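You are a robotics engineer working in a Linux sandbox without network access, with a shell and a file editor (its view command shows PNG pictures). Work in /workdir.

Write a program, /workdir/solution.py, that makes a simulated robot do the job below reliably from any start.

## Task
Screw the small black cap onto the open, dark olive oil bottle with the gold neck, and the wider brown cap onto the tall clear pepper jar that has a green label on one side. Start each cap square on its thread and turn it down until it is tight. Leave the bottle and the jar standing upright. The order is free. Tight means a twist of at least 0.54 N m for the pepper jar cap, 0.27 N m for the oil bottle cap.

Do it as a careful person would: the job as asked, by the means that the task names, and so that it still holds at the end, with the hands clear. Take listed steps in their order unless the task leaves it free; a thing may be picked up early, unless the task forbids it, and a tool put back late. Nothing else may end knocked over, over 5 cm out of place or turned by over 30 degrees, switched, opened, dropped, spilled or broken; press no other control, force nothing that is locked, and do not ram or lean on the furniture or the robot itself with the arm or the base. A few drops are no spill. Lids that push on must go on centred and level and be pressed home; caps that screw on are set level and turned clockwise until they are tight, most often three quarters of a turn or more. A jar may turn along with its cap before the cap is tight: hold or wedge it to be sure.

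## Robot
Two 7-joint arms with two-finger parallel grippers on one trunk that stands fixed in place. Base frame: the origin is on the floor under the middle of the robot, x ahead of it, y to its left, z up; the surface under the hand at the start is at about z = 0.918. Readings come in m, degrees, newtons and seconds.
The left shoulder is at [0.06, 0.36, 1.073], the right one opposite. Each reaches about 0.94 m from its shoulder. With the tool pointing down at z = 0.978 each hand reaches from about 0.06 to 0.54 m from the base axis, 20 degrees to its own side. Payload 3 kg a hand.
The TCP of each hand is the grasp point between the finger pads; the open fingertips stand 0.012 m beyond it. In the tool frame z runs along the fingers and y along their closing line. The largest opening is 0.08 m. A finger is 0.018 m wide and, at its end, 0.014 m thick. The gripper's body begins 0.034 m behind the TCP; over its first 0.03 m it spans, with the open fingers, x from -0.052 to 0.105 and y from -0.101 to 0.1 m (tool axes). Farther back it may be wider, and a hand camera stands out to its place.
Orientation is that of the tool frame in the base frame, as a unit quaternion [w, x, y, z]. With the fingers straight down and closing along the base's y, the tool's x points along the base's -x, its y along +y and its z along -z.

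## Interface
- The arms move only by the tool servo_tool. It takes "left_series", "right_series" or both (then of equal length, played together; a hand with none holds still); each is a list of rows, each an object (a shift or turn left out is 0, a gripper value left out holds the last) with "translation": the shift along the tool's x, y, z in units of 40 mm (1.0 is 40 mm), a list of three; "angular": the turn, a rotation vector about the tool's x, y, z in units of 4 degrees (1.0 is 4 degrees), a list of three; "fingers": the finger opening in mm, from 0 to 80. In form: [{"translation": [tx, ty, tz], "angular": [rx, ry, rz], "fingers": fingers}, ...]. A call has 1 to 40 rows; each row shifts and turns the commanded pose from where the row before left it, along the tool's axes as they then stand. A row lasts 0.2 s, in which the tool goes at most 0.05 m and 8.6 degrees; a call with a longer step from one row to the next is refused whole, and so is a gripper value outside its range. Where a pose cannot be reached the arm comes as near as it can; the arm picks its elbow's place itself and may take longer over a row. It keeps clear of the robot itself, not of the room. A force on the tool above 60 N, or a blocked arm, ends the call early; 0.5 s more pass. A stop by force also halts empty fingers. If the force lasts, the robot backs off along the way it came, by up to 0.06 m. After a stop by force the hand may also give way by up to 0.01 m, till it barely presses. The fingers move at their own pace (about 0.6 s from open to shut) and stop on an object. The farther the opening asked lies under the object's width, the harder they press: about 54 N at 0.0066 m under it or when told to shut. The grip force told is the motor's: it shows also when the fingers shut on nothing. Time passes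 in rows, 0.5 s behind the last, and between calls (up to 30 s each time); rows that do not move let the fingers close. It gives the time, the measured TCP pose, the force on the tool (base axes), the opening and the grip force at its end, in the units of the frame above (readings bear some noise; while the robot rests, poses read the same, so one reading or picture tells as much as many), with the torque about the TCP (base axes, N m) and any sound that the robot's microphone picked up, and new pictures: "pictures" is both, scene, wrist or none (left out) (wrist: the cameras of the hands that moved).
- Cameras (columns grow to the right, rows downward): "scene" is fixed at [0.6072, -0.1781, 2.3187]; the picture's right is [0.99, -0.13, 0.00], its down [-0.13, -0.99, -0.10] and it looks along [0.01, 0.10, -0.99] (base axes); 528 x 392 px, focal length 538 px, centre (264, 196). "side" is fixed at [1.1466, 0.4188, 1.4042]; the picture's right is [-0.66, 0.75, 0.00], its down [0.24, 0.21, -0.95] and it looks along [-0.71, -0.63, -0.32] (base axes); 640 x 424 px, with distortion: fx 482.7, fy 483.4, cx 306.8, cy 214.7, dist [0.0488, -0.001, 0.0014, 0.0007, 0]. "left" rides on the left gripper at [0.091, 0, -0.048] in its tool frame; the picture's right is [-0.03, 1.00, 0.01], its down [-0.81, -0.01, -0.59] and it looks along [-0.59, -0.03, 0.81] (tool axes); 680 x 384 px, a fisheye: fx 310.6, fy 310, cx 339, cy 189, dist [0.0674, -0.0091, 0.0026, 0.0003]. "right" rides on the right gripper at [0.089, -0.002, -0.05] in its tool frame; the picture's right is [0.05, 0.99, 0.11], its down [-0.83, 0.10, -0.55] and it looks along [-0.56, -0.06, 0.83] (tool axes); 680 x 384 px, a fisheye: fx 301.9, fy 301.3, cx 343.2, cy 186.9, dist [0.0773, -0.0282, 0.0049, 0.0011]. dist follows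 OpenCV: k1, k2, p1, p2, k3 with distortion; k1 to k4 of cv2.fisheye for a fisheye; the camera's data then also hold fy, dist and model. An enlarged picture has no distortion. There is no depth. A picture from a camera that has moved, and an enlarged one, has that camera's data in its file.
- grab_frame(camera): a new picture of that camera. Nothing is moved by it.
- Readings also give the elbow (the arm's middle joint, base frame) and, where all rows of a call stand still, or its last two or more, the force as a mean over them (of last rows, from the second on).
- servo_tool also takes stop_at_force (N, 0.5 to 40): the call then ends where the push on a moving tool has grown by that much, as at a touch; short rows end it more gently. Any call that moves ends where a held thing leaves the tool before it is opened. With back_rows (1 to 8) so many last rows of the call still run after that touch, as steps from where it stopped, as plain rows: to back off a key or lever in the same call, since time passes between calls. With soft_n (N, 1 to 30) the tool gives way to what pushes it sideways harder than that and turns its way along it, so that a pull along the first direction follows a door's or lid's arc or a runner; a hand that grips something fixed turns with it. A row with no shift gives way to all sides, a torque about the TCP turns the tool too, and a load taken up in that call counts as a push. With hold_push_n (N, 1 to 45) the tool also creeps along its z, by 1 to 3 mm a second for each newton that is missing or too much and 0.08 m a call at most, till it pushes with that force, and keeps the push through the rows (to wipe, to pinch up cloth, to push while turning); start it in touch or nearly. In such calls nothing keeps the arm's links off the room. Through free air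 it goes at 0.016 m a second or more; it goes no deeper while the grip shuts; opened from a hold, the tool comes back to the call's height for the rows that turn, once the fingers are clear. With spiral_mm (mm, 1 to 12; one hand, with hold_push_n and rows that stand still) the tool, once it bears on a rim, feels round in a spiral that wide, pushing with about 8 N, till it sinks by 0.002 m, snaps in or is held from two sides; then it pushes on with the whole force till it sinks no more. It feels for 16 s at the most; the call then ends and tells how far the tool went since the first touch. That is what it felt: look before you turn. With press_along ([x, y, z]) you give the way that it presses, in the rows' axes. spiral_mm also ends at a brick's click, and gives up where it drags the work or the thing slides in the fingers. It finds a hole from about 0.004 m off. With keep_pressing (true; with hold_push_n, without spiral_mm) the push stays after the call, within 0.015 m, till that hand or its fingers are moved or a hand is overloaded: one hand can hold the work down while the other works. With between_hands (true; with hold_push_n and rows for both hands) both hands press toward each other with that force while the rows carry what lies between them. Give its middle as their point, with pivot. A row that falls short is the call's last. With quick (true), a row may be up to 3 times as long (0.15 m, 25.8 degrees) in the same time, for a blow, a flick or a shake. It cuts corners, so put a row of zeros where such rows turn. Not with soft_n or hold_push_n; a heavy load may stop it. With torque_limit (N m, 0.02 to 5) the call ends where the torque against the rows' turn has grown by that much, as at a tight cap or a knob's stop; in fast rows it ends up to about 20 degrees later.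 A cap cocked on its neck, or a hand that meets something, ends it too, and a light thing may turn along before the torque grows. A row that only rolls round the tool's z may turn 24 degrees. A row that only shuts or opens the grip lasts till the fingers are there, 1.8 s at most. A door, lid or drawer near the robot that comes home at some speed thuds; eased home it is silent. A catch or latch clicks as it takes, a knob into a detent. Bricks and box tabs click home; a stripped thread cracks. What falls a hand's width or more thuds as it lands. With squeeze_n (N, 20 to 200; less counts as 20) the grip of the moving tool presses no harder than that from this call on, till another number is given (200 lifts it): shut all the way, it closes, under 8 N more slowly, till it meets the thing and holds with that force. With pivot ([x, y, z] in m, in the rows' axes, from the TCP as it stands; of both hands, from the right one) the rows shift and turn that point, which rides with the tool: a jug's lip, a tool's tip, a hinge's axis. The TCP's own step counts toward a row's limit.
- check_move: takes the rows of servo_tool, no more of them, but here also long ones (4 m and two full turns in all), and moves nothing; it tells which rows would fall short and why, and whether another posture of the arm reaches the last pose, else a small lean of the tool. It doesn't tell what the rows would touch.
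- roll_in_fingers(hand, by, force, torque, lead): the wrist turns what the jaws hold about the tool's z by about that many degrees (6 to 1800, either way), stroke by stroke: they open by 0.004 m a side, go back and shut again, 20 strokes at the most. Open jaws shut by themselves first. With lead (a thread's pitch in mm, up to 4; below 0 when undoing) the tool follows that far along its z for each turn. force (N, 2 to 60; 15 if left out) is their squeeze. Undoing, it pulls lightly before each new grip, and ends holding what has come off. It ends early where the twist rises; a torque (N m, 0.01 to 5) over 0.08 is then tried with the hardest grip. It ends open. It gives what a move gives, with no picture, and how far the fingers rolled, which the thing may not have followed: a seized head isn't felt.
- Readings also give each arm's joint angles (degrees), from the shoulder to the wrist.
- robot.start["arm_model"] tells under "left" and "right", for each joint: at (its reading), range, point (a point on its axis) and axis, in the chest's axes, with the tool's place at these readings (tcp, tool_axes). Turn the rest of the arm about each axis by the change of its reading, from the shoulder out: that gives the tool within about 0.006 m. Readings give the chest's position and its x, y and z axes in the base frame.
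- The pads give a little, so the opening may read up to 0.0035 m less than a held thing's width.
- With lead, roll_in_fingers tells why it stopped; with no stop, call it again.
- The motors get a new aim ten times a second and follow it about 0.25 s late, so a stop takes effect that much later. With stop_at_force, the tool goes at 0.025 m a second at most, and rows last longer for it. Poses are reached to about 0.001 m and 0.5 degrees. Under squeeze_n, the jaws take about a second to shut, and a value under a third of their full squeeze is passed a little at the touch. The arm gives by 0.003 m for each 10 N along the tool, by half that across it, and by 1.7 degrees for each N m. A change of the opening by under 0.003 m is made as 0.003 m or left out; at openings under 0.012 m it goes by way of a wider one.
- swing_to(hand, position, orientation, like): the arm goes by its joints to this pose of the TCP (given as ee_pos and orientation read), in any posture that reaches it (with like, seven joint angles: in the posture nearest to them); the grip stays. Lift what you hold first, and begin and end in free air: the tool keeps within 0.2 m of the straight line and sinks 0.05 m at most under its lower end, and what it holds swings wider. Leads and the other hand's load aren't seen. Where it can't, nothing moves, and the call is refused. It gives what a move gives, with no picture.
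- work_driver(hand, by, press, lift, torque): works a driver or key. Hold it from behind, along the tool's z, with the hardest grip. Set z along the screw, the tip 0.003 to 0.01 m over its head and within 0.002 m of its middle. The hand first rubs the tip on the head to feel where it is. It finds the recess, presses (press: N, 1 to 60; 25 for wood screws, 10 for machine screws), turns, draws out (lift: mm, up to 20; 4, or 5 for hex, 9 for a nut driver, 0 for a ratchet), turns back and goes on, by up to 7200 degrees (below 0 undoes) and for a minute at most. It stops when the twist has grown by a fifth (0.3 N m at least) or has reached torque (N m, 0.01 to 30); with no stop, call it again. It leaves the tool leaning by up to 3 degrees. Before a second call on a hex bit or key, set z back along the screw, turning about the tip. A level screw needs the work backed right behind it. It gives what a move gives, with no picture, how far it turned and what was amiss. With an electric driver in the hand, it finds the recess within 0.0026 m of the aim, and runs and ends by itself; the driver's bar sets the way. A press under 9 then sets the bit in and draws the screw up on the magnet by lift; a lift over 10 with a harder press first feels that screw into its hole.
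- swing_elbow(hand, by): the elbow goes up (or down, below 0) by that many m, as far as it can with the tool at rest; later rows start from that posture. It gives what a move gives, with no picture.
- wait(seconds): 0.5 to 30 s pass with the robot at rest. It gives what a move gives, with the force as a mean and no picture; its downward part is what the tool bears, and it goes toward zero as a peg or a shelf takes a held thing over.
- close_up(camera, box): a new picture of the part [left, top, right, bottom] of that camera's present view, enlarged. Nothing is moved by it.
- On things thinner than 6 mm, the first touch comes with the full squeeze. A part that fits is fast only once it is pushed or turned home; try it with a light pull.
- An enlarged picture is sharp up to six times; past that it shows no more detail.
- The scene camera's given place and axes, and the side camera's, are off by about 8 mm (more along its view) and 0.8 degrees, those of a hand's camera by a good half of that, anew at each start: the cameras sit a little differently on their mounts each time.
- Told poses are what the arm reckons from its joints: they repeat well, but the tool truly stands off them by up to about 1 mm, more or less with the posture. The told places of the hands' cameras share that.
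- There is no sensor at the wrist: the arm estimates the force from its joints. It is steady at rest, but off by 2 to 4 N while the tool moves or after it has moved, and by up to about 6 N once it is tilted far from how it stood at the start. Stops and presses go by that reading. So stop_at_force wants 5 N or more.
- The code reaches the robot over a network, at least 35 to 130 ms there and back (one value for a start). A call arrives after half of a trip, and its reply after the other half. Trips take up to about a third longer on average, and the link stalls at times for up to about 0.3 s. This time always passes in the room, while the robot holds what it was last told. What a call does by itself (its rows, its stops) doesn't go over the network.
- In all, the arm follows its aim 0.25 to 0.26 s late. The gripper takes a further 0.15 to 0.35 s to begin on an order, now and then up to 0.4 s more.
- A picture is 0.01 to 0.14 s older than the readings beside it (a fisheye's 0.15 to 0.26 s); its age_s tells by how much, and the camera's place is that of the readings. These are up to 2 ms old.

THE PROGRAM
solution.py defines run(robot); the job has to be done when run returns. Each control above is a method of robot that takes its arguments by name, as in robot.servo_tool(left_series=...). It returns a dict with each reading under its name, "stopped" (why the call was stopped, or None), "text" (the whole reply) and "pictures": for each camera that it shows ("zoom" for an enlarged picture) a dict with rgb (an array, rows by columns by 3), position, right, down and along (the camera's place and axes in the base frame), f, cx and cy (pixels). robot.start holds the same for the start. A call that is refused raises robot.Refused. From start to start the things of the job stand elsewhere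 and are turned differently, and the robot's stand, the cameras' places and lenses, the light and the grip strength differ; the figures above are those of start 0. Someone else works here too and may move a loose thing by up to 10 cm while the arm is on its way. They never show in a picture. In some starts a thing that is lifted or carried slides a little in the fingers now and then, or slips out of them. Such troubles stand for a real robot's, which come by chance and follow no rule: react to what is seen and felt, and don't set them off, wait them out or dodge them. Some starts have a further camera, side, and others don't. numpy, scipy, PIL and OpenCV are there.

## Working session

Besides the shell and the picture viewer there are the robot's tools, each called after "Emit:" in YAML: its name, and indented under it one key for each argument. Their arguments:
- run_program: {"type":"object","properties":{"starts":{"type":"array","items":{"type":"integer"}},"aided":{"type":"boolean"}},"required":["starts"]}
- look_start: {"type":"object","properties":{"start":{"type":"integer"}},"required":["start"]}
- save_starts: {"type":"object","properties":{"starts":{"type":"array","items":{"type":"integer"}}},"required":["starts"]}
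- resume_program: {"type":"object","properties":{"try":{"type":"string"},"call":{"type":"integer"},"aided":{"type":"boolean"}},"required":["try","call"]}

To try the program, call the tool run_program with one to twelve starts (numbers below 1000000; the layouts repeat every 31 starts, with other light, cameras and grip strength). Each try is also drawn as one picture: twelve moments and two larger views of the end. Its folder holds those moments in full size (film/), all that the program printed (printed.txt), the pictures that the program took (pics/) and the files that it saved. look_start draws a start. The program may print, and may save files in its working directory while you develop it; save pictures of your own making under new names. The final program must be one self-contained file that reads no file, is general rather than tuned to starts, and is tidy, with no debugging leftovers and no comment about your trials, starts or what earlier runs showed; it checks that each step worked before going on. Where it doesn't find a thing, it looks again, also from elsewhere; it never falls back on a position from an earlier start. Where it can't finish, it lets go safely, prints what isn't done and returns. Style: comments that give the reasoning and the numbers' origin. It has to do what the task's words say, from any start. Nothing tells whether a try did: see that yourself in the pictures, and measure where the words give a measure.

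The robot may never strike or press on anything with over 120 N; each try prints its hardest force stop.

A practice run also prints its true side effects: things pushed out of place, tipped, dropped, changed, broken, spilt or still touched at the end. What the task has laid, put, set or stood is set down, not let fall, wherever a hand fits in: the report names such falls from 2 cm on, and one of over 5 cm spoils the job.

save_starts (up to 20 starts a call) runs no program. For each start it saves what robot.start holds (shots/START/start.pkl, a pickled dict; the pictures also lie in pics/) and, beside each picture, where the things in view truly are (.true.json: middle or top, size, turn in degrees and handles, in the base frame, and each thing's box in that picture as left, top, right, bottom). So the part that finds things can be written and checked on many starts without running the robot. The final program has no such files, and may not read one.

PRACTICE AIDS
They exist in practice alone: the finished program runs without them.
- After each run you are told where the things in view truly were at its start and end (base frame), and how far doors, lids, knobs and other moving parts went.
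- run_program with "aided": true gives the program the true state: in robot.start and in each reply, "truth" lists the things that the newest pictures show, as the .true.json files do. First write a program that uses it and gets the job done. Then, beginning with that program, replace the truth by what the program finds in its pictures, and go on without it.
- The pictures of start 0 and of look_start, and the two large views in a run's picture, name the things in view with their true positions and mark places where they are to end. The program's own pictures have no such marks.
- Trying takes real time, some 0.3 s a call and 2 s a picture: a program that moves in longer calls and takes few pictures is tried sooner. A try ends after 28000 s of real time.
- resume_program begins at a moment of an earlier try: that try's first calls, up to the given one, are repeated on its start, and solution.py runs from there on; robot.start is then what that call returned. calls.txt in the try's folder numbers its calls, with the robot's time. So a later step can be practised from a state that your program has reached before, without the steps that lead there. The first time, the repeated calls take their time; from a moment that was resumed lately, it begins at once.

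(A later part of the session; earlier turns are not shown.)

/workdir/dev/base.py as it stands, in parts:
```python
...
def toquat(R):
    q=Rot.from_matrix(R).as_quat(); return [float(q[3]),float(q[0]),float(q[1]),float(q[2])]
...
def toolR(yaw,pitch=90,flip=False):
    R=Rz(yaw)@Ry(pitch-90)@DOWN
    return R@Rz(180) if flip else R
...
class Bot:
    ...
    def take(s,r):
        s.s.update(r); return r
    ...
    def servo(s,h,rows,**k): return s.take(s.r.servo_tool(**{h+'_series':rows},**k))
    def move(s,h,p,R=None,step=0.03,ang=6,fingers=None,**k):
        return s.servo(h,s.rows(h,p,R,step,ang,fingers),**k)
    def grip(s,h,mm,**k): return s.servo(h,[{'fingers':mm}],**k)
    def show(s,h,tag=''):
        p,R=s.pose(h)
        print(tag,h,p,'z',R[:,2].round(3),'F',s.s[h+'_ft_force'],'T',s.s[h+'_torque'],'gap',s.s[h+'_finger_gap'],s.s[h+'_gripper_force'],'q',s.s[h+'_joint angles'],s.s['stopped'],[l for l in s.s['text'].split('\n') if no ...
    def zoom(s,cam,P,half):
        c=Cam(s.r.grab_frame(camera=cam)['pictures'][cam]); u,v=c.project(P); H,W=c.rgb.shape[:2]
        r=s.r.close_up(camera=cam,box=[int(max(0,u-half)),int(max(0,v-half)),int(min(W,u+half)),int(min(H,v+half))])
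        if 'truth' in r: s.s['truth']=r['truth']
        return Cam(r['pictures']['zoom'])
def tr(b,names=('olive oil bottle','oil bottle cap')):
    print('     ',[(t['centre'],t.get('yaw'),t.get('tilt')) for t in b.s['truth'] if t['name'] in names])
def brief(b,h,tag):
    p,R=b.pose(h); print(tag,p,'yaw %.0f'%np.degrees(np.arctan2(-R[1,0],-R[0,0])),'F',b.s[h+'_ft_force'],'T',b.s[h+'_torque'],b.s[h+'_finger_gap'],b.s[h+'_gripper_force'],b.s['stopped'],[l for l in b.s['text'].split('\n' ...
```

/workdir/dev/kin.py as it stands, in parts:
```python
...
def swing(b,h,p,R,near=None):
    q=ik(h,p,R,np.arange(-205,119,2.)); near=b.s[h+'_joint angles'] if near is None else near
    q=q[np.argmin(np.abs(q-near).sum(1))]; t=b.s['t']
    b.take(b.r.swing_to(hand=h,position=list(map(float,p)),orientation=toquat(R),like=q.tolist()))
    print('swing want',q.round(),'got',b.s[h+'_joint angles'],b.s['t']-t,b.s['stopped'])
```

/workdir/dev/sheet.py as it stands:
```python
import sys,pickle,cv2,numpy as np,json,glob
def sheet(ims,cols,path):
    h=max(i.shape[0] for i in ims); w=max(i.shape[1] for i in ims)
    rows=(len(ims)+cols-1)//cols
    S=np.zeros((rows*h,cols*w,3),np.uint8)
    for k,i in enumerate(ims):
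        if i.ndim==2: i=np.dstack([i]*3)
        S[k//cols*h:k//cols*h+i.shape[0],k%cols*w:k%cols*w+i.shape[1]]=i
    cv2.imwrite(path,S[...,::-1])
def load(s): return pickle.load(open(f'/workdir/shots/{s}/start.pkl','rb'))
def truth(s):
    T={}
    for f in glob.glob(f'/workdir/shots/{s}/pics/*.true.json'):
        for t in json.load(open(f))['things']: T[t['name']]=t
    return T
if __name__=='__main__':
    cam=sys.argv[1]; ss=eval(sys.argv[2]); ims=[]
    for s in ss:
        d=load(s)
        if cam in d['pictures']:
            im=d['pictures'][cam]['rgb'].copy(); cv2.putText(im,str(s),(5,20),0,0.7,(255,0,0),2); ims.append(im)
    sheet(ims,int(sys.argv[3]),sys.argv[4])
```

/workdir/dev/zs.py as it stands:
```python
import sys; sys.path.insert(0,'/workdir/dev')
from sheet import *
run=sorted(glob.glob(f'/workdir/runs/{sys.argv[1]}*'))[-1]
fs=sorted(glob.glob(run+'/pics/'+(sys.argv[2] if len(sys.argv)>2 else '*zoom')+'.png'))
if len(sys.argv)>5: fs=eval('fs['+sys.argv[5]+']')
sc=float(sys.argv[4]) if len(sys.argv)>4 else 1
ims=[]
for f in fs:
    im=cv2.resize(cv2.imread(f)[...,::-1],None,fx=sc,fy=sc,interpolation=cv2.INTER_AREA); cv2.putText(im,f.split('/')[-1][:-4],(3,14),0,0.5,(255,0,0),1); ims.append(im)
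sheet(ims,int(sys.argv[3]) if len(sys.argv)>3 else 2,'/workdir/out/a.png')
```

Emit:
resume_program:
  try: "006_start2"
  call: 29
  aided: true

```text
start 2: the program ran to its end; ended at 98 s after 33 calls; force stops 0; side effects: oil bottle is still touched; oil bottle/cap is still touched; picture: runs/007_start2/film.png
truly, at the start (base frame, m): olive oil bottle middle [0.452, -0.061, 1.029], turned 130.0 degrees; pepper jar middle [0.603, -0.095, 1.006], turned -32.0 degrees; vinegar bottle cap middle [0.588, -0.303, 1.168], turned -156.0 degrees; paper bag middle [0.599, -0.296, 1.04]; vinegar bottle middle [0.588, -0.302, 1.042], turned -156.0 degrees; paper towel roll middle [0.491, -0.62, 1.085], turned -160.0 degrees
truly, at the end (base frame, m): olive oil bottle middle [0.449, -0.063, 1.029], turned 69.0 degrees; pepper jar middle [0.603, -0.095, 1.006], turned -32.0 degrees; oil bottle cap middle [0.449, -0.063, 1.145], turned 82.0 degrees; paper bag middle [0.599, -0.296, 1.04]; vinegar bottle cap middle [0.588, -0.303, 1.168], turned -156.0 degrees; vinegar bottle middle [0.588, -0.302, 1.042], turned -156.0 degrees; pepper jar cap middle [0.71, 0.021, 0.92], turned -62.0 degrees
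, -0.063, 1.029], 76.0, 0), ([0.45, -0.063, 1.145], 99.0, 0)]
turn [ 0.4506 -0.0627  1.1476] yaw 45 F [-0.1, 1.1, -2.6] T [-0.31, -0.11, 0.1] 0.03 42.2 None []
        holder T [-0.02, -0.12, -0.53]      [([0.45, -0.063, 1.029], 76.0, 0), ([0.45, -0.063, 1.145], 91.0, 0)]
turn [ 0.451  -0.0625  1.1476] yaw 38 F [-0.2, -0.8, -2.1] T [-0.03, 0.16, 0.88] 0.0304 42.0 None []
        holder T [-0.07, -0.07, -0.96]      [([0.45, -0.063, 1.029], 75.0, 0), ([0.45, -0.063, 1.145], 88.0, 0)]
turn [ 0.4514 -0.0626  1.1477] yaw 29 F [1.0, -0.5, 0.1] T [-0.22, -0.06, 0.66] 0.0304 41.8 None []
        holder T [-0.19, -0.09, -0.81]      [([0.449, -0.064, 1.029], 73.0, 0), ([0.449, -0.064, 1.145], 85.0, 0)]
turn [ 0.4513 -0.0627  1.1474] yaw 22 F [1.9, 1.0, -2.8] T [-0.48, -0.2, 1.16] 0.0304 41.7 None []
        holder T [-0.06, -0.36, -1.28]      [([0.449, -0.064, 1.029], 69.0, 0), ([0.449, -0.064, 1.145], 81.0, 0)]
turn [ 0.4512 -0.0627  1.1475] yaw 14 F [2.8, -0.3, -1.6] T [-0.23, -0.08, 0.88] 0.0304 42.4 None []
        holder T [-0.12, -0.39, -1.14]      [([0.448, -0.064, 1.029], 69.0, 0), ([0.448, -0.064, 1.145], 82.0, 0)]
turn [ 0.451  -0.0632  1.1476] yaw 6 F [4.6, -0.2, -5.2] T [-0.52, 0.01, 0.81] 0.0304 41.7 None []
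        holder T [-0.16, -0.28, -0.9]      [([0.448, -0.064, 1.029], 70.0, 0), ([0.447, -0.064, 1.145], 82.0, 0)]
turn [ 0.4508 -0.0628  1.1481] yaw -2 F [4.6, -3.1, -2.8] T [-0.34, 0.07, 1.05] 0.0304 41.9 None []
        holder T [-0.22, -0.34, -1.17]      [([0.448, -0.063, 1.029], 69.0, 0), ([0.447, -0.063, 1.145], 81.0, 0)]
turn [ 0.4513 -0.0636  1.1478] yaw -10 F [2.0, -0.3, -2.5] T [-0.54, 0.01, 0.95] 0.0304 42.3 None []
        holder T [-0.22, -0.26, -0.99]      [([0.449, -0.063, 1.029], 69.0, 0), ([0.449, -0.063, 1.145], 82.0, 0)]
turn [ 0.4504 -0.064   1.1476] yaw -19 F [-1.0, -2.7, -2.4] T [-0.3, -0.23, 0.85] 0.03 41.6 None []
        holder T [-0.24, -0.12, -0.98]      [([0.449, -0.064, 1.029], 69.0, 0), ([0.449, -0.064, 1.145], 82.0, 0)]
turn [ 0.4506 -0.0634  1.1481] yaw -26 F [1.5, -3.0, -1.5] T [-0.34, 0.02, 1.16] 0.0304 41.9 None []
        holder T [-0.34, -0.15, -1.26]      [([0.448, -0.063, 1.029], 69.0, 0), ([0.448, -0.062, 1.145], 81.0, 0)]
turn [ 0.4501 -0.0636  1.1478] yaw -34 F [0.1, -2.7, -2.1] T [-0.43, 0.08, 0.98] 0.0304 42.1 None []
        holder T [-0.35, -0.11, -1.22]      [([0.449, -0.063, 1.029], 69.0, 0), ([0.449, -0.063, 1.145], 82.0, 0)]
      [([0.449, -0.063, 1.029], 69.0, 0), ([0.449, -0.063, 1.145], 82.0, 0)]
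```

```bash
cd /workdir; head -22 runs/007*/printed.txt; python dev/zs.py 007 '*zoom' 4 0.8
```

```text
open [ 0.451  -0.0636  1.1439] yaw -12 F [-3.0, 2.3, -2.2] T [-0.46, -0.27, 0.0] 0.0452 0.0 None []
      [([0.45, -0.063, 1.029], 77.0, 0), ([0.45, -0.063, 1.145], 106.0, 0)]
zero [ 0.4511 -0.0636  1.144 ] yaw -12 F [-2.8, 2.2, -2.5] T [-0.46, -0.25, 0.01] 0.0452 0.2 None []
up80 [ 0.4511 -0.0626  1.2181] yaw -12 F [-2.1, 0.3, -2.0] T [-0.22, -0.18, -0.03] 0.0452 0.1 None []
back [ 0.4509 -0.0634  1.2179] yaw 114 F [0.3, 1.4, -3.8] T [-0.34, 0.08, -0.01] 0.0452 0.2 None ['left hand out of reach, approached as far as the arm can: row 7 (row 7: joint 7 at its end (1 is at the shoulder); short by 0.0 m and 14.0 degrees)']
      [([0.45, -0.063, 1.029], 77.0, 0), ([0.45, -0.063, 1.145], 106.0, 0)]
swing want [   1.  -55.   37.  164.  128.   33. -107.] got [0.8, -55.2, 37.3, 164.3, 129.2, 33.0, -107.8] 4.700000000000003 None
swing want [   3.  -39.   37.  164.  152.   36. -137.] got [1.3, -39.3, 38.7, 164.8, 150.9, 36.5, -135.5] 1.5 None
 right [ 0.4478 -0.0644  1.0492] z [ 0.685  0.682 -0.257] F [-0.5, -2.8, -0.2] T [-0.08, -0.12, -0.04] gap 0.0799 0.1 q [-8.0, -26.7, 47.0, 155.2, 157.7, 37.0, -145.1] None ["right joints allow a turn about the tool's z of: [280.0, -70.0]"]
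 right [ 0.448  -0.0648  1.0491] z [ 0.686  0.681 -0.257] F [0.3, -2.8, -0.4] T [-0.06, -0.08, -0.02] gap 0.0515 42.1 q [-8.0, -26.6, 46.8, 155.3, 157.6, 37.1, -145.0] None ["right joints allow a turn about the tool's z of: [280.0, -70.0]"]
      [([0.45, -0.063, 1.029], 77.0, 0), ([0.45, -0.063, 1.145], 106.0, 0)]
down [ 0.4509 -0.0626  1.1476] yaw 60 F [1.4, 1.7, -2.2] T [-0.28, 0.13, -0.02] 0.0452 0.1 None []
0.02 every row is in reach
0.03 every row is in reach
0.04 every row is in reach
0.05 every row is in reach
0.06 right hand would fall short: row 1, 2, 3, 4, 5, 6 (row 1: the arm would meet the other arm; short by 0.01 m and 0.0 degrees; another posture of the arm reaches the last pose)
0.07 right hand would fall short: row 1, 2, 3, 4, 5, 6, 7, 8, 9 (row 1: the arm would meet the other arm; short by 0.02 m and 0.0 degrees; another posture of the arm reaches the last pose)
shut [ 0.4505 -0.0626  1.1477] yaw 60 F [0.7, 2.3, -2.5] T [-0.3, 0.1, -0.01] 0.03 42.0 None []
      [([0.45, -0.063, 1.029], 77.0, 0), ([0.45, -0.063, 1.145], 106.0, 0)]
turn [ 0.4506 -0.0626  1.1476] yaw 52 F [-0.6, 0.1, -3.3] T [-0.12, 0.01, 0.16] 0.03 41.5 None []
        holder T [0.01, -0.07, -0.46]      [([0.45, -0.063, 1.029], 76.0, 0), ([0.45, -0.063, 1.145], 99.0, 0)]
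```

View /workdir/out/a.png

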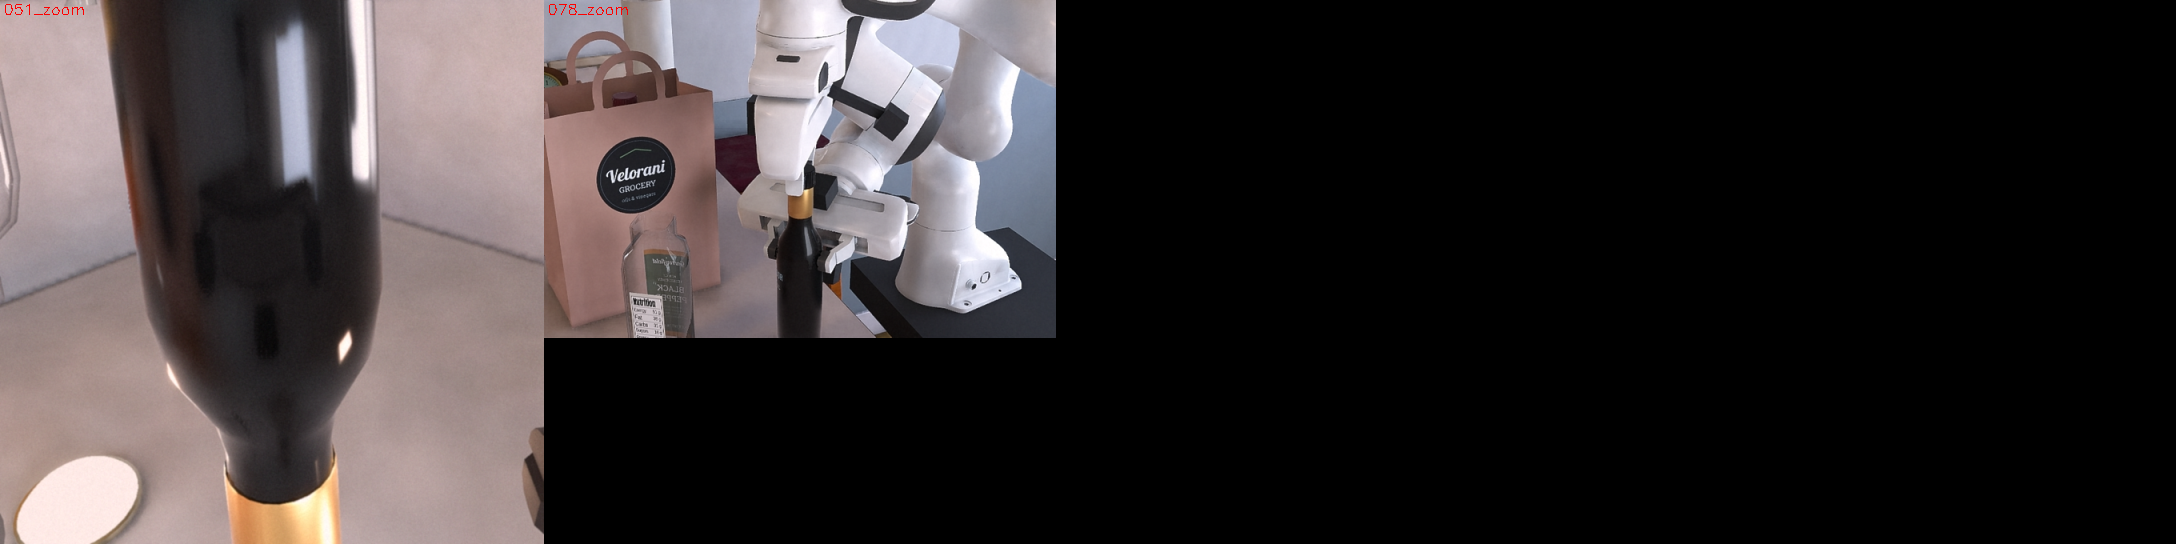

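```bash
cd /workdir; cat > dev/e5.py <<'E'
N=('pepper jar','pepper jar cap')
def run(robot):
    b=Bot(robot); h='left'; g='right'; Z=0.908
    J=np.array([0.603,-0.095,Z+0.1])
    def view(yaw,pitch,dist,T,half):
        R=toolR(yaw,pitch); d=R@[-0.59,0,0.81]; p=T-dist*d-R@[0.091,0,-0.048]
        swing(b,h,p,R); b.zoom(h,T,half)
    b.move(g,[0.35,-0.45,1.4])
    b.move(h,[0.6,0.1,1.3],toolR(-100))
    view(-122,50,0.28,J,125)
    b.move(h,[0.6,0.1,1.3],toolR(-100))
    view(-77,50,0.28,J,125)
    b.move(h,[0.55,0.05,1.33],toolR(-50))
    view(-32,65,0.4,J,100)
    b.move(h,[0.55,-0.05,1.33],toolR(-60))
    view(-60,120,0.2,J+[0,0,.097],90)
    b.move(h,[0.603,-0.095,1.105+0.08],toolR(-122)); b.zoom(h,J+[0,0,.07],150)
    b.move(h,[0.603,-0.095,1.105+0.03],toolR(-122)); b.zoom(h,J+[0,0,.07],180)
    b.move(h,[0.603,-0.095,1.105-0.008],toolR(-122),step=0.01); b.grip(h,0,pictures='wrist'); brief(b,h,'neck'); tr(b,N)
    b.grip(h,80)
    b.move(h,[0.603,-0.095,1.2])
    b.move(h,[0.71,0.021,1.2],toolR(20))
    b.move(h,[0.71,0.021,Z+0.016]); b.grip(h,0); brief(b,h,'cap')
    b.move(h,[0.71,0.021,1.2])
    b.move(h,[0.603,-0.095,1.2],toolR(-90))
    b.move(h,[0.603,-0.095,1.105+0.016+0.025]); b.zoom(h,J+[0,0,.08],180); brief(b,h,'over'); tr(b,N)
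E
cat dev/base.py dev/kin.py dev/e5.py > solution.py
```

```text
(no output)
```

Emit:
run_program:
  starts: [2]
  aided: true

```text
start 2: the program crashed; ended at 22 s after 14 calls; force stops 0; side effects: none; picture: runs/008_start2/film.png
truly, at the start (base frame, m): olive oil bottle middle [0.452, -0.061, 1.029], turned 130.0 degrees; pepper jar middle [0.603, -0.095, 1.006], turned -32.0 degrees; vinegar bottle cap middle [0.588, -0.303, 1.168], turned -156.0 degrees; paper bag middle [0.599, -0.296, 1.04]; vinegar bottle middle [0.588, -0.302, 1.042], turned -156.0 degrees; paper towel roll middle [0.491, -0.62, 1.085], turned -160.0 degrees
truly, at the end (base frame, m): olive oil bottle middle [0.452, -0.061, 1.029], turned 130.0 degrees; pepper jar middle [0.603, -0.095, 1.006], turned -32.0 degrees; vinegar bottle cap middle [0.588, -0.303, 1.168], turned -156.0 degrees; paper towel roll middle [0.491, -0.62, 1.085], turned -160.0 degrees; paper bag middle [0.599, -0.296, 1.04]; vinegar bottle middle [0.588, -0.302, 1.042], turned -156.0 degrees; pepper jar cap middle [0.71, 0.021, 0.92], turned -62.0 degrees; oil bottle cap middle [0.659, 0.097, 0.917], turned -49.0 degrees
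truly, parts that move: salt jar clasp turns from 0 (shut) to 100 (open) degrees: 0 at the start, 0 to 0 on the way, 0 at the end; salt jar lid turns from 0 (shut) to 125 (open) degrees: -0 at the start, -0 to -0 on the way, -0 at the end
swing want [  11.   36.    8.   67.   34.   89. -109.] got [10.8, 36.2, 7.4, 66.9, 34.0, 89.0, -109.1] 1.7000000000000002 None
swing want [ 24.  -4.   1. 127.  50.  42. -87.] got [20.0, -4.2, 4.1, 127.5, 51.0, 41.8, -87.5] 2.5 None
swing want [ 29. -32.  14. 139.   4.  48.   9.] got [28.6, -32.3, 14.8, 138.9, 4.7, 47.8, 8.3] 2.8000000000000007 None
Traceback (most recent call last):
  File "solution.py", line 133, in run
    view(-60,120,0.2,J+[0,0,.097],90)
    ~~~~^^^^^^^^^^^^^^^^^^^^^^^^^^^^^
  File "solution.py", line 124, in view
    swing(b,h,p,R); b.zoom(h,T,half)
    ~~~~~^^^^^^^^^
  File "solution.py", line 115, in swing
    q=q[np.argmin(np.abs(q-near).sum(1))]; t=b.s['t']
        ~~~~~~~~~^^^^^^^^^^^^^^^^^^^^^^^
ValueError: attempt to get argmin of an empty sequence
```

```bash
cd /workdir; python dev/zs.py 008 '*zoom' 4 0.75
```

```text
(no output)
```

View /workdir/out/a.png

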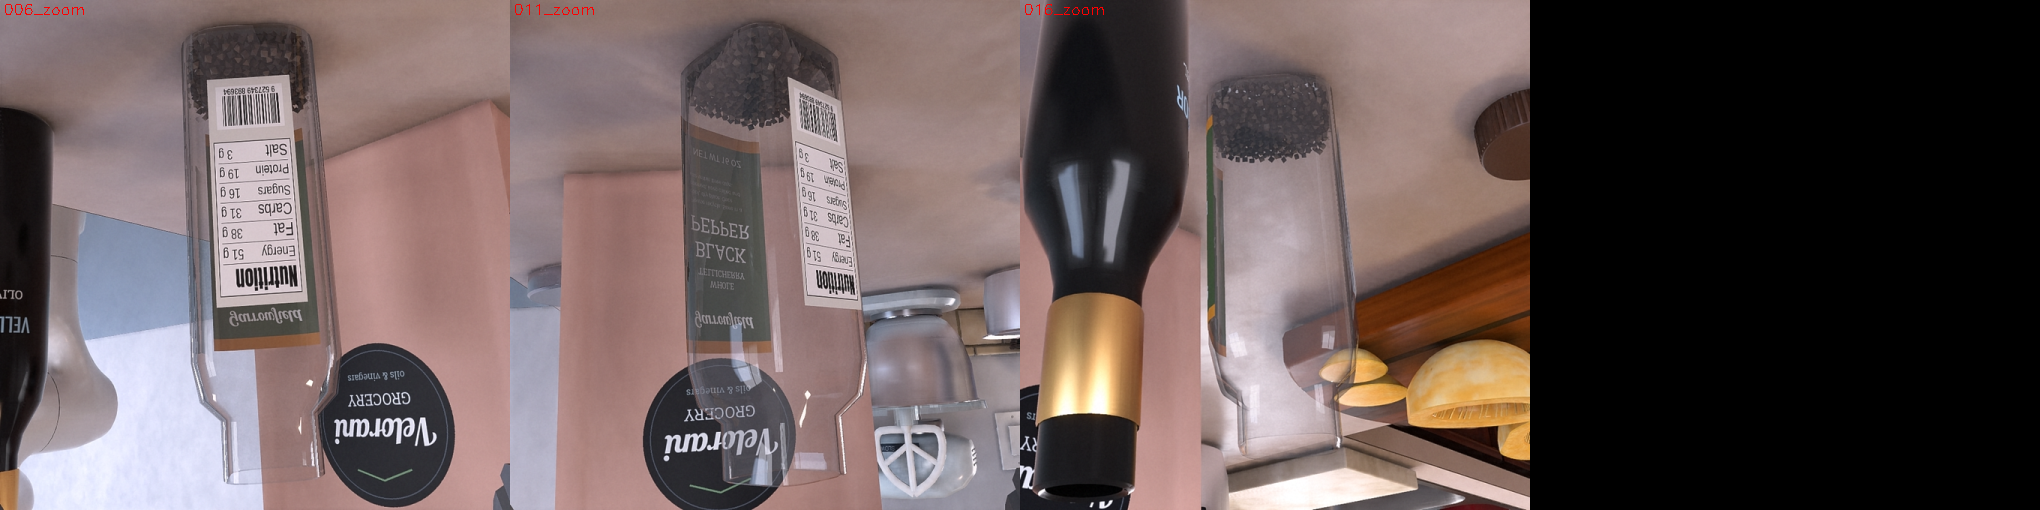

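```bash
cd /workdir; python - <<'E'
s=open('dev/e5.py').read()
a=s.index("    b.move(g,"); b=s.index("    b.move(h,[0.603,-0.095,1.105+0.08]")
open('dev/e5b.py','w').write(s[:a]+"    view(-60,105,0.2,J+[0,0,.097],90)\n"+s[b:])
E
cat dev/base.py dev/kin.py dev/e5b.py > solution.py
```

```text
(no output)
```

Emit:
resume_program:
  try: "008_start2"
  call: 14
  aided: true

```text
start 2: the program crashed; ended at 22 s after 0 calls; force stops 0; side effects: none; picture: runs/009_start2/film.png
truly, at the start (base frame, m): olive oil bottle middle [0.452, -0.061, 1.029], turned 130.0 degrees; pepper jar middle [0.603, -0.095, 1.006], turned -32.0 degrees; vinegar bottle cap middle [0.588, -0.303, 1.168], turned -156.0 degrees; paper bag middle [0.599, -0.296, 1.04]; vinegar bottle middle [0.588, -0.302, 1.042], turned -156.0 degrees; paper towel roll middle [0.491, -0.62, 1.085], turned -160.0 degrees
truly, at the end (base frame, m): olive oil bottle middle [0.452, -0.061, 1.029], turned 130.0 degrees; pepper jar middle [0.603, -0.095, 1.006], turned -32.0 degrees; vinegar bottle cap middle [0.588, -0.303, 1.168], turned -156.0 degrees; paper towel roll middle [0.491, -0.62, 1.085], turned -160.0 degrees; paper bag middle [0.599, -0.296, 1.04]; vinegar bottle middle [0.588, -0.302, 1.042], turned -156.0 degrees; pepper jar cap middle [0.71, 0.021, 0.92], turned -62.0 degrees; oil bottle cap middle [0.659, 0.097, 0.917], turned -49.0 degrees
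truly, parts that move: salt jar clasp turns from 0 (shut) to 100 (open) degrees: 0 at the start, 0 to 0 on the way, 0 at the end; salt jar lid turns from 0 (shut) to 125 (open) degrees: -0 at the start, -0 to -0 on the way, -0 at the end
Traceback (most recent call last):
  File "solution.py", line 125, in run
    view(-60,105,0.2,J+[0,0,.097],90)
    ~~~~^^^^^^^^^^^^^^^^^^^^^^^^^^^^^
  File "solution.py", line 124, in view
    swing(b,h,p,R); b.zoom(h,T,half)
    ~~~~~^^^^^^^^^
  File "solution.py", line 115, in swing
    q=q[np.argmin(np.abs(q-near).sum(1))]; t=b.s['t']
        ~~~~~~~~~^^^^^^^^^^^^^^^^^^^^^^^
ValueError: attempt to get argmin of an empty sequence
```

```bash
cd /workdir; python dev/zs.py 009 '*zoom' 4 0.7 -4:; tail -1 runs/009*/calls.txt
```

```text
14 21.7 s servo_toolTraceback (most recent call last):
  File "/workdir/dev/zs.py", line 10, in <module>
    sheet(ims,int(sys.argv[3]) if len(sys.argv)>3 else 2,'/workdir/out/a.png')
    ~~~~~^^^^^^^^^^^^^^^^^^^^^^^^^^^^^^^^^^^^^^^^^^^^^^^^^^^^^^^^^^^^^^^^^^^^^
  File "/workdir/dev/sheet.py", line 3, in sheet
    h=max(i.shape[0] for i in ims); w=max(i.shape[1] for i in ims)
ValueError: max() iterable argument is empty
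```

View /workdir/out/a.png

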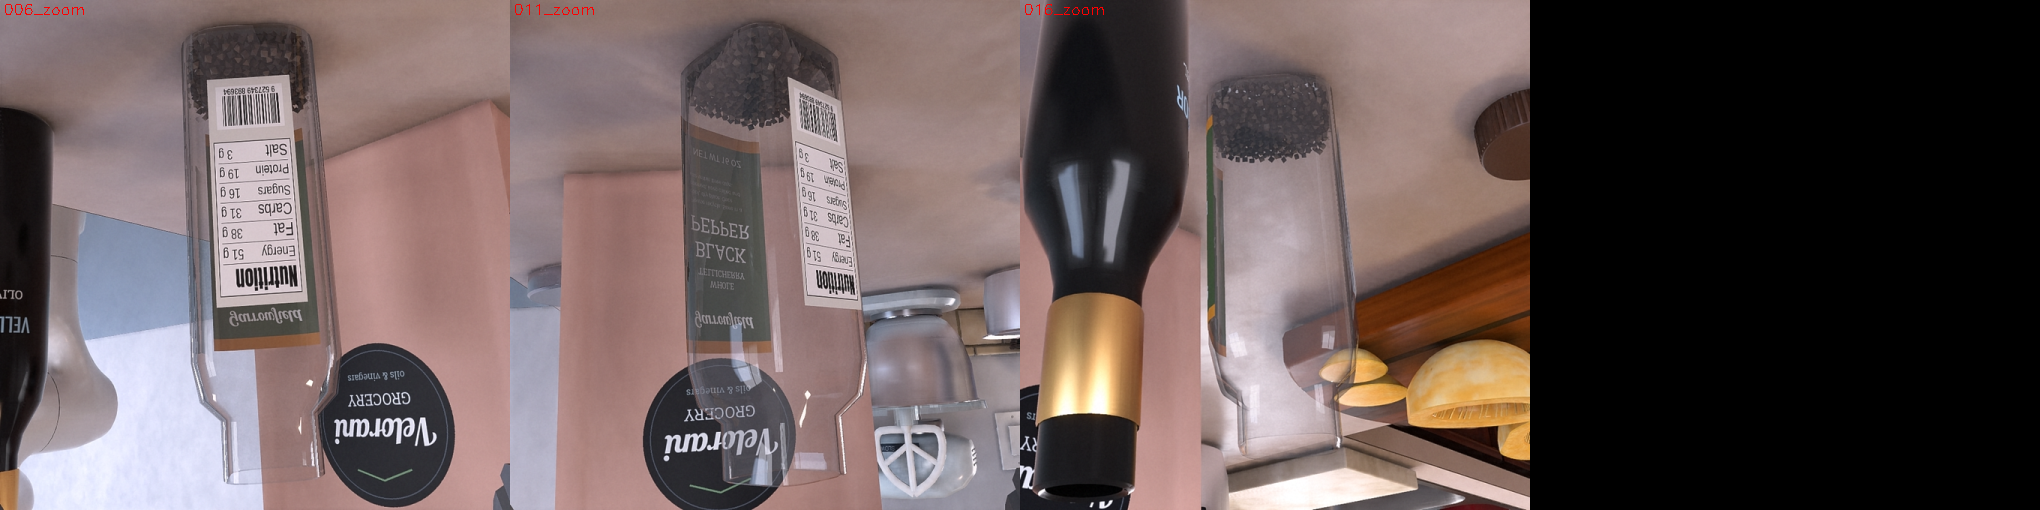

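```bash
cd /workdir; sed -i '/view(-60,105/d' dev/e5b.py; cat dev/base.py dev/kin.py dev/e5b.py > solution.py
```

```text
(no output)
```

Emit:
resume_program:
  try: "008_start2"
  call: 14
  aided: true

```text
start 2: the program ran to its end; ended at 50 s after 18 calls; force stops 0; side effects: pepper jar/cap is still touched; picture: runs/010_start2/film.png
truly, at the start (base frame, m): olive oil bottle middle [0.452, -0.061, 1.029], turned 130.0 degrees; pepper jar middle [0.603, -0.095, 1.006], turned -32.0 degrees; vinegar bottle cap middle [0.588, -0.303, 1.168], turned -156.0 degrees; paper bag middle [0.599, -0.296, 1.04]; vinegar bottle middle [0.588, -0.302, 1.042], turned -156.0 degrees; paper towel roll middle [0.491, -0.62, 1.085], turned -160.0 degrees
truly, at the end (base frame, m): olive oil bottle middle [0.452, -0.061, 1.029], turned 130.0 degrees; pepper jar middle [0.603, -0.095, 1.006], turned -32.0 degrees; pepper jar cap middle [0.603, -0.095, 1.142], turned -163.0 degrees; vinegar bottle cap middle [0.588, -0.303, 1.168], turned -156.0 degrees; paper bag middle [0.599, -0.296, 1.04]; vinegar bottle middle [0.588, -0.302, 1.042], turned -156.0 degrees; oil bottle cap middle [0.659, 0.097, 0.917], turned -49.0 degrees; squash end middle [0.88, -0.204, 0.957], turned -167.0 degrees; squash half middle [0.945, -0.116, 0.98], turned -119.0 degrees; paper towel roll middle [0.491, -0.62, 1.085], turned -160.0 degrees; squash end middle [0.944, -0.221, 0.959], turned -129.0 degrees; salt jar clasp middle [0.728, 0.291, 0.993], turned to 0.0 degrees (shut 0.0, open 100.0)
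truly, parts that move: salt jar clasp turns from 0 (shut) to 100 (open) degrees: 0 at the start, 0 to 0 on the way, 0 at the end; salt jar lid turns from 0 (shut) to 125 (open) degrees: -0 at the start, -0 to -0 on the way, -0 at the end
neck [ 0.6033 -0.0949  1.096 ] yaw -122 F [-0.4, -0.7, -1.6] T [-0.06, -0.07, 0.02] 0.0419 42.2 None []
      [([0.603, -0.095, 1.006], -32.0, 0), ([0.71, 0.021, 0.92], -62.0, 0)]
cap [0.7102 0.0218 0.9235] yaw 6 F [0.4, 1.4, -4.4] T [-0.28, 0.21, 0.04] 0.0617 41.5 None []
over [ 0.6031 -0.0946  1.1457] yaw -90 F [-1.8, 1.6, -3.1] T [-0.32, -0.07, 0.1] 0.0611 39.0 None []
      [([0.603, -0.095, 1.006], -32.0, 0), ([0.603, -0.095, 1.142], -163.0, 0)]
```

```bash
cd /workdir; rm out/a.png; python dev/zs.py 010 '*zoom' 4 0.7 -4:; tail -1 runs/010*/calls.txt
```

```text
32 49.5 s close_up
```

View /workdir/out/a.png

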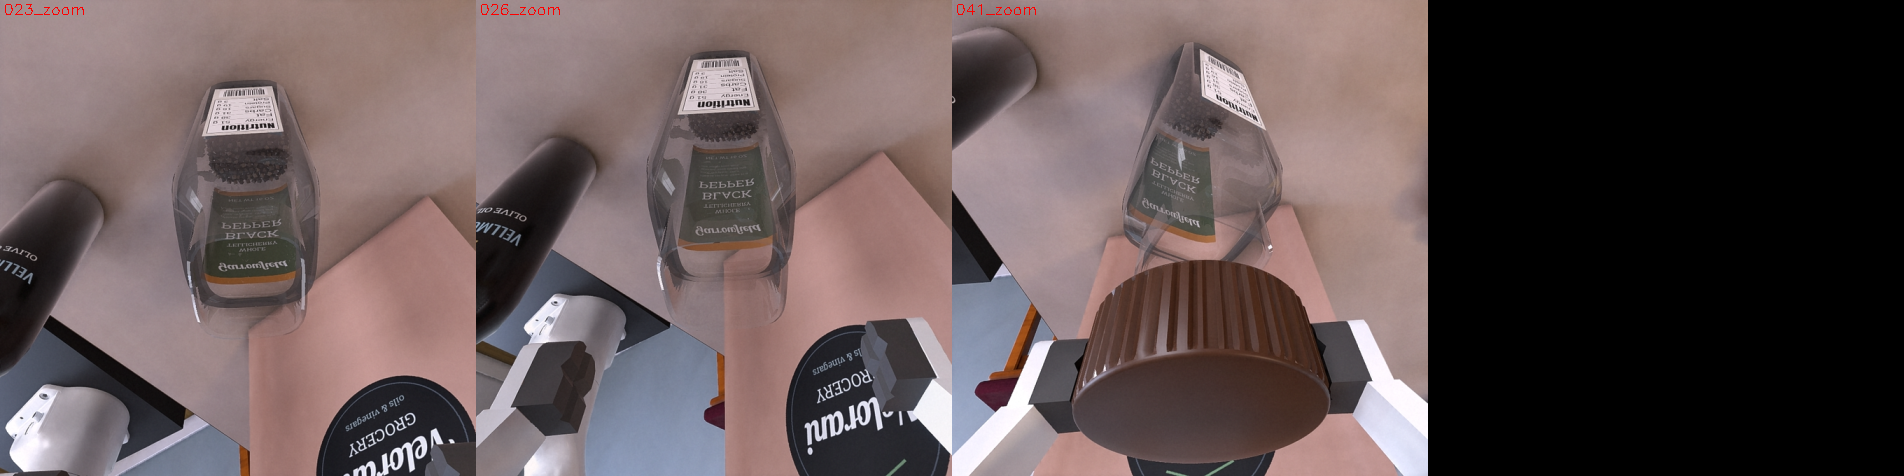

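```bash
cd /workdir; cat > dev/e6.py <<'E'
N=('pepper jar','pepper jar cap')
def run(robot):
    b=Bot(robot); h='left'; g='right'; Z=0.908
    b.take(robot.wait(seconds=0.5))
    J=np.array([0.603,-0.095,1.105+0.016])
    R=toolR(0)
    for off in ([0.007,0],[0,0.007],[0.005,0],[0,0.005],[0.0035,0],[0,0.0035],[-0.002,0],[0,0]):
        o=np.array([*off,0])
        b.take(robot.swing_to(hand=h,position=(J+o+[0,0,0.008]).tolist(),orientation=toquat(R),like=b.s[h+'_joint angles']))
        b.move(h,J+o+[0,0,-0.026],R,step=0.003,stop_at_force=6,pictures='wrist'); brief(b,h,str(off)); tr(b,N)
        if off==[0,0]: break
        b.move(h,J+o+[0,0,0.008],R,step=0.005,pictures='wrist'); brief(b,h,'   up'); tr(b,N)
        J[:2]=[t for t in b.s['truth'] if t['name']=='pepper jar'][0]['centre'][:2]
    for i in range(5):
        b.servo(h,[{'angular':[0,0,2.5]}]*3,hold_push_n=8,pictures='wrist'); brief(b,h,'turn'); tr(b,N)
E
cat dev/base.py dev/kin.py dev/e6.py > solution.py
```

```text
(no output)
```

Emit:
resume_program:
  try: "010_start2"
  call: 32
  aided: true

```text
start 2: the program ran to its end; ended at 90 s after 29 calls; force stops 0; side effects: pepper jar was pushed out of place; pepper jar/cap is still touched; picture: runs/011_start2/film.png
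truly, at the start (base frame, m): olive oil bottle middle [0.452, -0.061, 1.029], turned 130.0 degrees; pepper jar middle [0.603, -0.095, 1.006], turned -32.0 degrees; vinegar bottle cap middle [0.588, -0.303, 1.168], turned -156.0 degrees; paper bag middle [0.599, -0.296, 1.04]; vinegar bottle middle [0.588, -0.302, 1.042], turned -156.0 degrees; paper towel roll middle [0.491, -0.62, 1.085], turned -160.0 degrees
truly, at the end (base frame, m): olive oil bottle middle [0.452, -0.061, 1.029], turned 130.0 degrees; pepper jar middle [0.624, -0.095, 1.006], turned -1.0 degrees; pepper jar cap middle [0.625, -0.094, 1.098], turned 139.0 degrees; paper bag middle [0.599, -0.296, 1.04]; vinegar bottle cap middle [0.588, -0.303, 1.168], turned -156.0 degrees; vinegar bottle middle [0.588, -0.302, 1.042], turned -156.0 degrees; oil bottle cap middle [0.659, 0.097, 0.917], turned -49.0 degrees; squash end middle [0.88, -0.204, 0.957], turned -167.0 degrees; squash half middle [0.945, -0.116, 0.98], turned -119.0 degrees; squash end middle [0.944, -0.221, 0.959], turned -129.0 degrees; paper towel roll middle [0.491, -0.62, 1.085], turned -160.0 degrees; salt jar clasp middle [0.728, 0.291, 0.993], turned to 0.0 degrees (shut 0.0, open 100.0); carving board middle [1.009, -0.017, 0.928], turned -82.0 degrees
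truly, parts that move: salt jar clasp turns from 0 (shut) to 100 (open) degrees: 0 at the start, 0 to 0 on the way, 0 at the end; salt jar lid turns from 0 (shut) to 125 (open) degrees: -0 at the start, -0 to -0 on the way, -0 at the end
stopped in row 5 (left hand): the force on the tool changed by as much as was asked; the commanded pose now lies on the row's line, as far along as the tool got"]
      [([0.625, -0.095, 1.006], 18.0, 0), ([0.625, -0.092, 1.117], -68.0, 1)]
   up [ 0.6249 -0.0908  1.1296] yaw -0 F [-1.0, 1.9, -1.7] T [-0.25, -0.07, -0.05] 0.0617 42.0 None []
      [([0.625, -0.095, 1.006], 18.0, 0), ([0.625, -0.091, 1.125], -68.0, 1)]
[-0.002, 0] [ 0.6232 -0.0962  1.1034] yaw -0 F [-1.5, 0.9, -3.4] T [-0.28, -0.03, -0.04] 0.0611 39.8 stopped in row 12 (left hand): the force on the tool changed by as much as was asked; the commanded pose now lies on the row's line, as far along as the tool got ["stopped in row 12 (left hand): the force on the tool changed by as much as was asked; the commanded pose now lies on the row's line, as far along as the tool got"]
      [([0.625, -0.096, 1.007], 18.0, 1), ([0.623, -0.096, 1.1], -72.0, 1)]
   up [ 0.6234 -0.0945  1.1291] yaw -0 F [-0.8, 2.2, -4.8] T [-0.48, -0.09, -0.04] 0.0611 39.7 None []
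      [([0.625, -0.094, 1.033], 18.0, 1), ([0.623, -0.095, 1.125], -72.0, 1)]
[0, 0] [ 0.6247 -0.0942  1.1033] yaw -0 F [0.4, 2.4, -0.3] T [-0.54, -0.07, 0.04] 0.0611 39.5 stopped in row 11 (left hand): the force on the tool changed by as much as was asked; the commanded pose now lies on the row's line, as far along as the tool got ["stopped in row 11 (left hand): the force on the tool changed by as much as was asked; the commanded pose now lies on the row's line, as far along as the tool got"]
      [([0.627, -0.094, 1.007], 18.0, 1), ([0.625, -0.094, 1.099], -72.0, 1)]
turn [ 0.6249 -0.0941  1.1029] yaw -30 F [1.0, 1.1, 6.1] T [-0.17, 0.23, 0.04] 0.0611 40.2 None []
      [([0.626, -0.095, 1.007], 9.0, 1), ([0.625, -0.094, 1.099], -102.0, 1)]
turn [ 0.6248 -0.0941  1.1027] yaw -60 F [-0.2, 0.3, 7.1] T [-0.12, 0.1, 0.15] 0.0611 40.0 None []
      [([0.625, -0.095, 1.007], 7.0, 1), ([0.625, -0.094, 1.099], -131.0, 1)]
turn [ 0.6246 -0.0944  1.1023] yaw -90 F [-2.4, 1.3, 5.8] T [-0.1, -0.14, 0.02] 0.0611 40.1 None []
      [([0.624, -0.096, 1.006], 3.0, 1), ([0.624, -0.095, 1.098], -162.0, 1)]
turn [ 0.6255 -0.0941  1.1021] yaw -120 F [-1.0, -0.1, 6.6] T [-0.06, -0.14, 0.08] 0.0611 40.0 None []
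      [([0.624, -0.095, 1.007], 1.0, 1), ([0.625, -0.094, 1.098], 168.0, 1)]
turn [ 0.6252 -0.0941  1.1017] yaw -150 F [-3.5, 1.7, 7.1] T [-0.12, -0.35, 0.14] 0.0611 40.0 None []
      [([0.624, -0.095, 1.006], -1.0, 1), ([0.625, -0.094, 1.098], 139.0, 1)]
```

```bash
cd /workdir; head -16 runs/011*/printed.txt | cut -c1-200
```

```text
[0.007, 0] [ 0.6101 -0.0946  1.1202] yaw 0 F [-2.4, 1.2, 0.3] T [-0.49, -0.23, -0.09] 0.0617 41.3 stopped in row 6 (left hand): the force on the tool changed by as much as was asked; the commanded pos
      [([0.625, -0.095, 1.006], 18.0, 0), ([0.61, -0.095, 1.116], -68.0, 2)]
   up [ 0.6101 -0.0952  1.1281] yaw -0 F [-1.9, 0.9, -4.1] T [-0.27, -0.14, 0.03] 0.0617 41.7 None []
      [([0.625, -0.095, 1.006], 18.0, 0), ([0.61, -0.095, 1.124], -68.0, 2)]
[0, 0.007] [ 0.6251 -0.0876  1.121 ] yaw -0 F [0.5, 1.3, -1.8] T [-0.33, -0.06, 0.17] 0.0617 41.7 stopped in row 6 (left hand): the force on the tool changed by as much as was asked; the commanded pos
      [([0.625, -0.095, 1.006], 18.0, 0), ([0.625, -0.088, 1.117], -68.0, 1)]
   up [ 0.6251 -0.0874  1.1284] yaw -0 F [-0.1, -0.8, -1.7] T [-0.11, 0.14, 0.06] 0.0617 41.6 None []
      [([0.625, -0.095, 1.006], 18.0, 0), ([0.625, -0.088, 1.125], -68.0, 1)]
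[0.005, 0] [ 0.6296 -0.0949  1.1212] yaw -0 F [-1.2, 1.0, -1.4] T [-0.19, 0.0, 0.0] 0.0617 41.2 stopped in row 5 (left hand): the force on the tool changed by as much as was asked; the commanded pose 
      [([0.625, -0.095, 1.006], 18.0, 0), ([0.629, -0.095, 1.117], -68.0, 1)]
   up [ 0.63   -0.0946  1.1293] yaw -0 F [-1.7, 1.2, -2.5] T [-0.33, -0.15, 0.05] 0.0617 41.3 None []
      [([0.625, -0.095, 1.006], 18.0, 0), ([0.63, -0.095, 1.125], -68.0, 1)]
[0, 0.005] [ 0.6248 -0.09    1.1208] yaw -0 F [0.8, 1.0, -2.3] T [-0.24, 0.06, 0.0] 0.0617 41.0 stopped in row 5 (left hand): the force on the tool changed by as much as was asked; the commanded pose 
      [([0.625, -0.095, 1.006], 18.0, 0), ([0.625, -0.09, 1.117], -68.0, 1)]
   up [ 0.625  -0.0901  1.1291] yaw -0 F [0.2, 1.7, -2.7] T [-0.38, 0.06, -0.03] 0.0617 41.1 None []
      [([0.625, -0.095, 1.006], 18.0, 0), ([0.625, -0.09, 1.125], -68.0, 1)]
```

```bash
cd /workdir; sed -n 17,21p runs/011*/printed.txt | cut -c1-120; cat > dev/e7.py <<'E'
N=('pepper jar','pepper jar cap')
def run(robot):
    b=Bot(robot); h='left'; g='right'; Z=0.908
    for i in range(6):
        b.take(robot.wait(seconds=1)); b.s['truth']=robot.grab_frame(camera=h)['truth']; tr(b,N)
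    J=np.array([0.603,-0.095,1.105+0.016])
    R=toolR(0); o=np.array([0.007,0,0])
    b.take(robot.swing_to(hand=h,position=(J+o+[0,0,0.008]).tolist(),orientation=toquat(R),like=b.s[h+'_joint angles'])); b.show(h)
    b.s['truth']=robot.grab_frame(camera=h)['truth']; tr(b,N)
E
cat dev/base.py dev/kin.py dev/e7.py > solution.py
```

```text
[0.0035, 0] [ 0.6287 -0.0948  1.1212] yaw -0 F [-0.9, 2.3, -3.1] T [-0.35, -0.09, 0.06] 0.0617 41.6 stopped in row 6 (le
      [([0.625, -0.095, 1.006], 18.0, 0), ([0.628, -0.095, 1.117], -68.0, 1)]
   up [ 0.6282 -0.0951  1.1291] yaw -0 F [-0.9, 2.7, -3.0] T [-0.42, -0.14, 0.02] 0.0617 41.4 None []
      [([0.625, -0.095, 1.006], 18.0, 0), ([0.628, -0.095, 1.125], -68.0, 1)]
[0, 0.0035] [ 0.6249 -0.092   1.1205] yaw -0 F [0.0, -0.5, -1.3] T [-0.07, -0.13, 0.07] 0.0617 41.7 stopped in row 5 (le
```

Emit:
resume_program:
  try: "010_start2"
  call: 32
  aided: true

```text
start 2: the program ran to its end; ended at 63 s after 14 calls; force stops 0; side effects: pepper jar was pushed out of place; pepper jar/cap is still touched; picture: runs/012_start2/film.png
truly, at the start (base frame, m): olive oil bottle middle [0.452, -0.061, 1.029], turned 130.0 degrees; pepper jar middle [0.603, -0.095, 1.006], turned -32.0 degrees; vinegar bottle cap middle [0.588, -0.303, 1.168], turned -156.0 degrees; paper bag middle [0.599, -0.296, 1.04]; vinegar bottle middle [0.588, -0.302, 1.042], turned -156.0 degrees; paper towel roll middle [0.491, -0.62, 1.085], turned -160.0 degrees
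truly, at the end (base frame, m): olive oil bottle middle [0.452, -0.061, 1.029], turned 130.0 degrees; pepper jar middle [0.624, -0.095, 1.006], turned 19.0 degrees; pepper jar cap middle [0.61, -0.095, 1.125], turned -68.0 degrees; vinegar bottle cap middle [0.588, -0.303, 1.168], turned -156.0 degrees; paper bag middle [0.599, -0.296, 1.04]; vinegar bottle middle [0.588, -0.302, 1.042], turned -156.0 degrees; oil bottle cap middle [0.659, 0.097, 0.917], turned -49.0 degrees; squash end middle [0.88, -0.204, 0.957], turned -167.0 degrees; squash half middle [0.945, -0.116, 0.98], turned -119.0 degrees; paper towel roll middle [0.491, -0.62, 1.085], turned -160.0 degrees; squash end middle [0.944, -0.221, 0.959], turned -129.0 degrees; salt jar clasp middle [0.728, 0.291, 0.993], turned to 0.0 degrees (shut 0.0, open 100.0)
truly, parts that move: salt jar clasp turns from 0 (shut) to 100 (open) degrees: 0 at the start, 0 to 0 on the way, 0 at the end
      [([0.603, -0.095, 1.006], -32.0, 0), ([0.602, -0.094, 1.142], -158.0, 0)]
      [([0.603, -0.095, 1.006], -32.0, 0), ([0.602, -0.094, 1.142], -158.0, 0)]
      [([0.603, -0.095, 1.006], -32.0, 0), ([0.602, -0.094, 1.142], -158.0, 0)]
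      [([0.603, -0.095, 1.006], -32.0, 0), ([0.602, -0.094, 1.142], -158.0, 0)]
      [([0.603, -0.095, 1.006], -32.0, 0), ([0.602, -0.094, 1.142], -158.0, 0)]
      [([0.603, -0.095, 1.006], -32.0, 0), ([0.602, -0.094, 1.142], -158.0, 0)]
 left [ 0.6105 -0.0952  1.1284] z [ 0.002 -0.004 -1.   ] F [-1.0, 1.8, -4.1] T [-0.46, -0.01, 0.12] gap 0.0617 42.0 q [73.3, 43.1, -57.3, 64.2, 35.2, 89.1, 24.1] None []
      [([0.624, -0.095, 1.006], 19.0, 0), ([0.61, -0.095, 1.125], -68.0, 2)]
```

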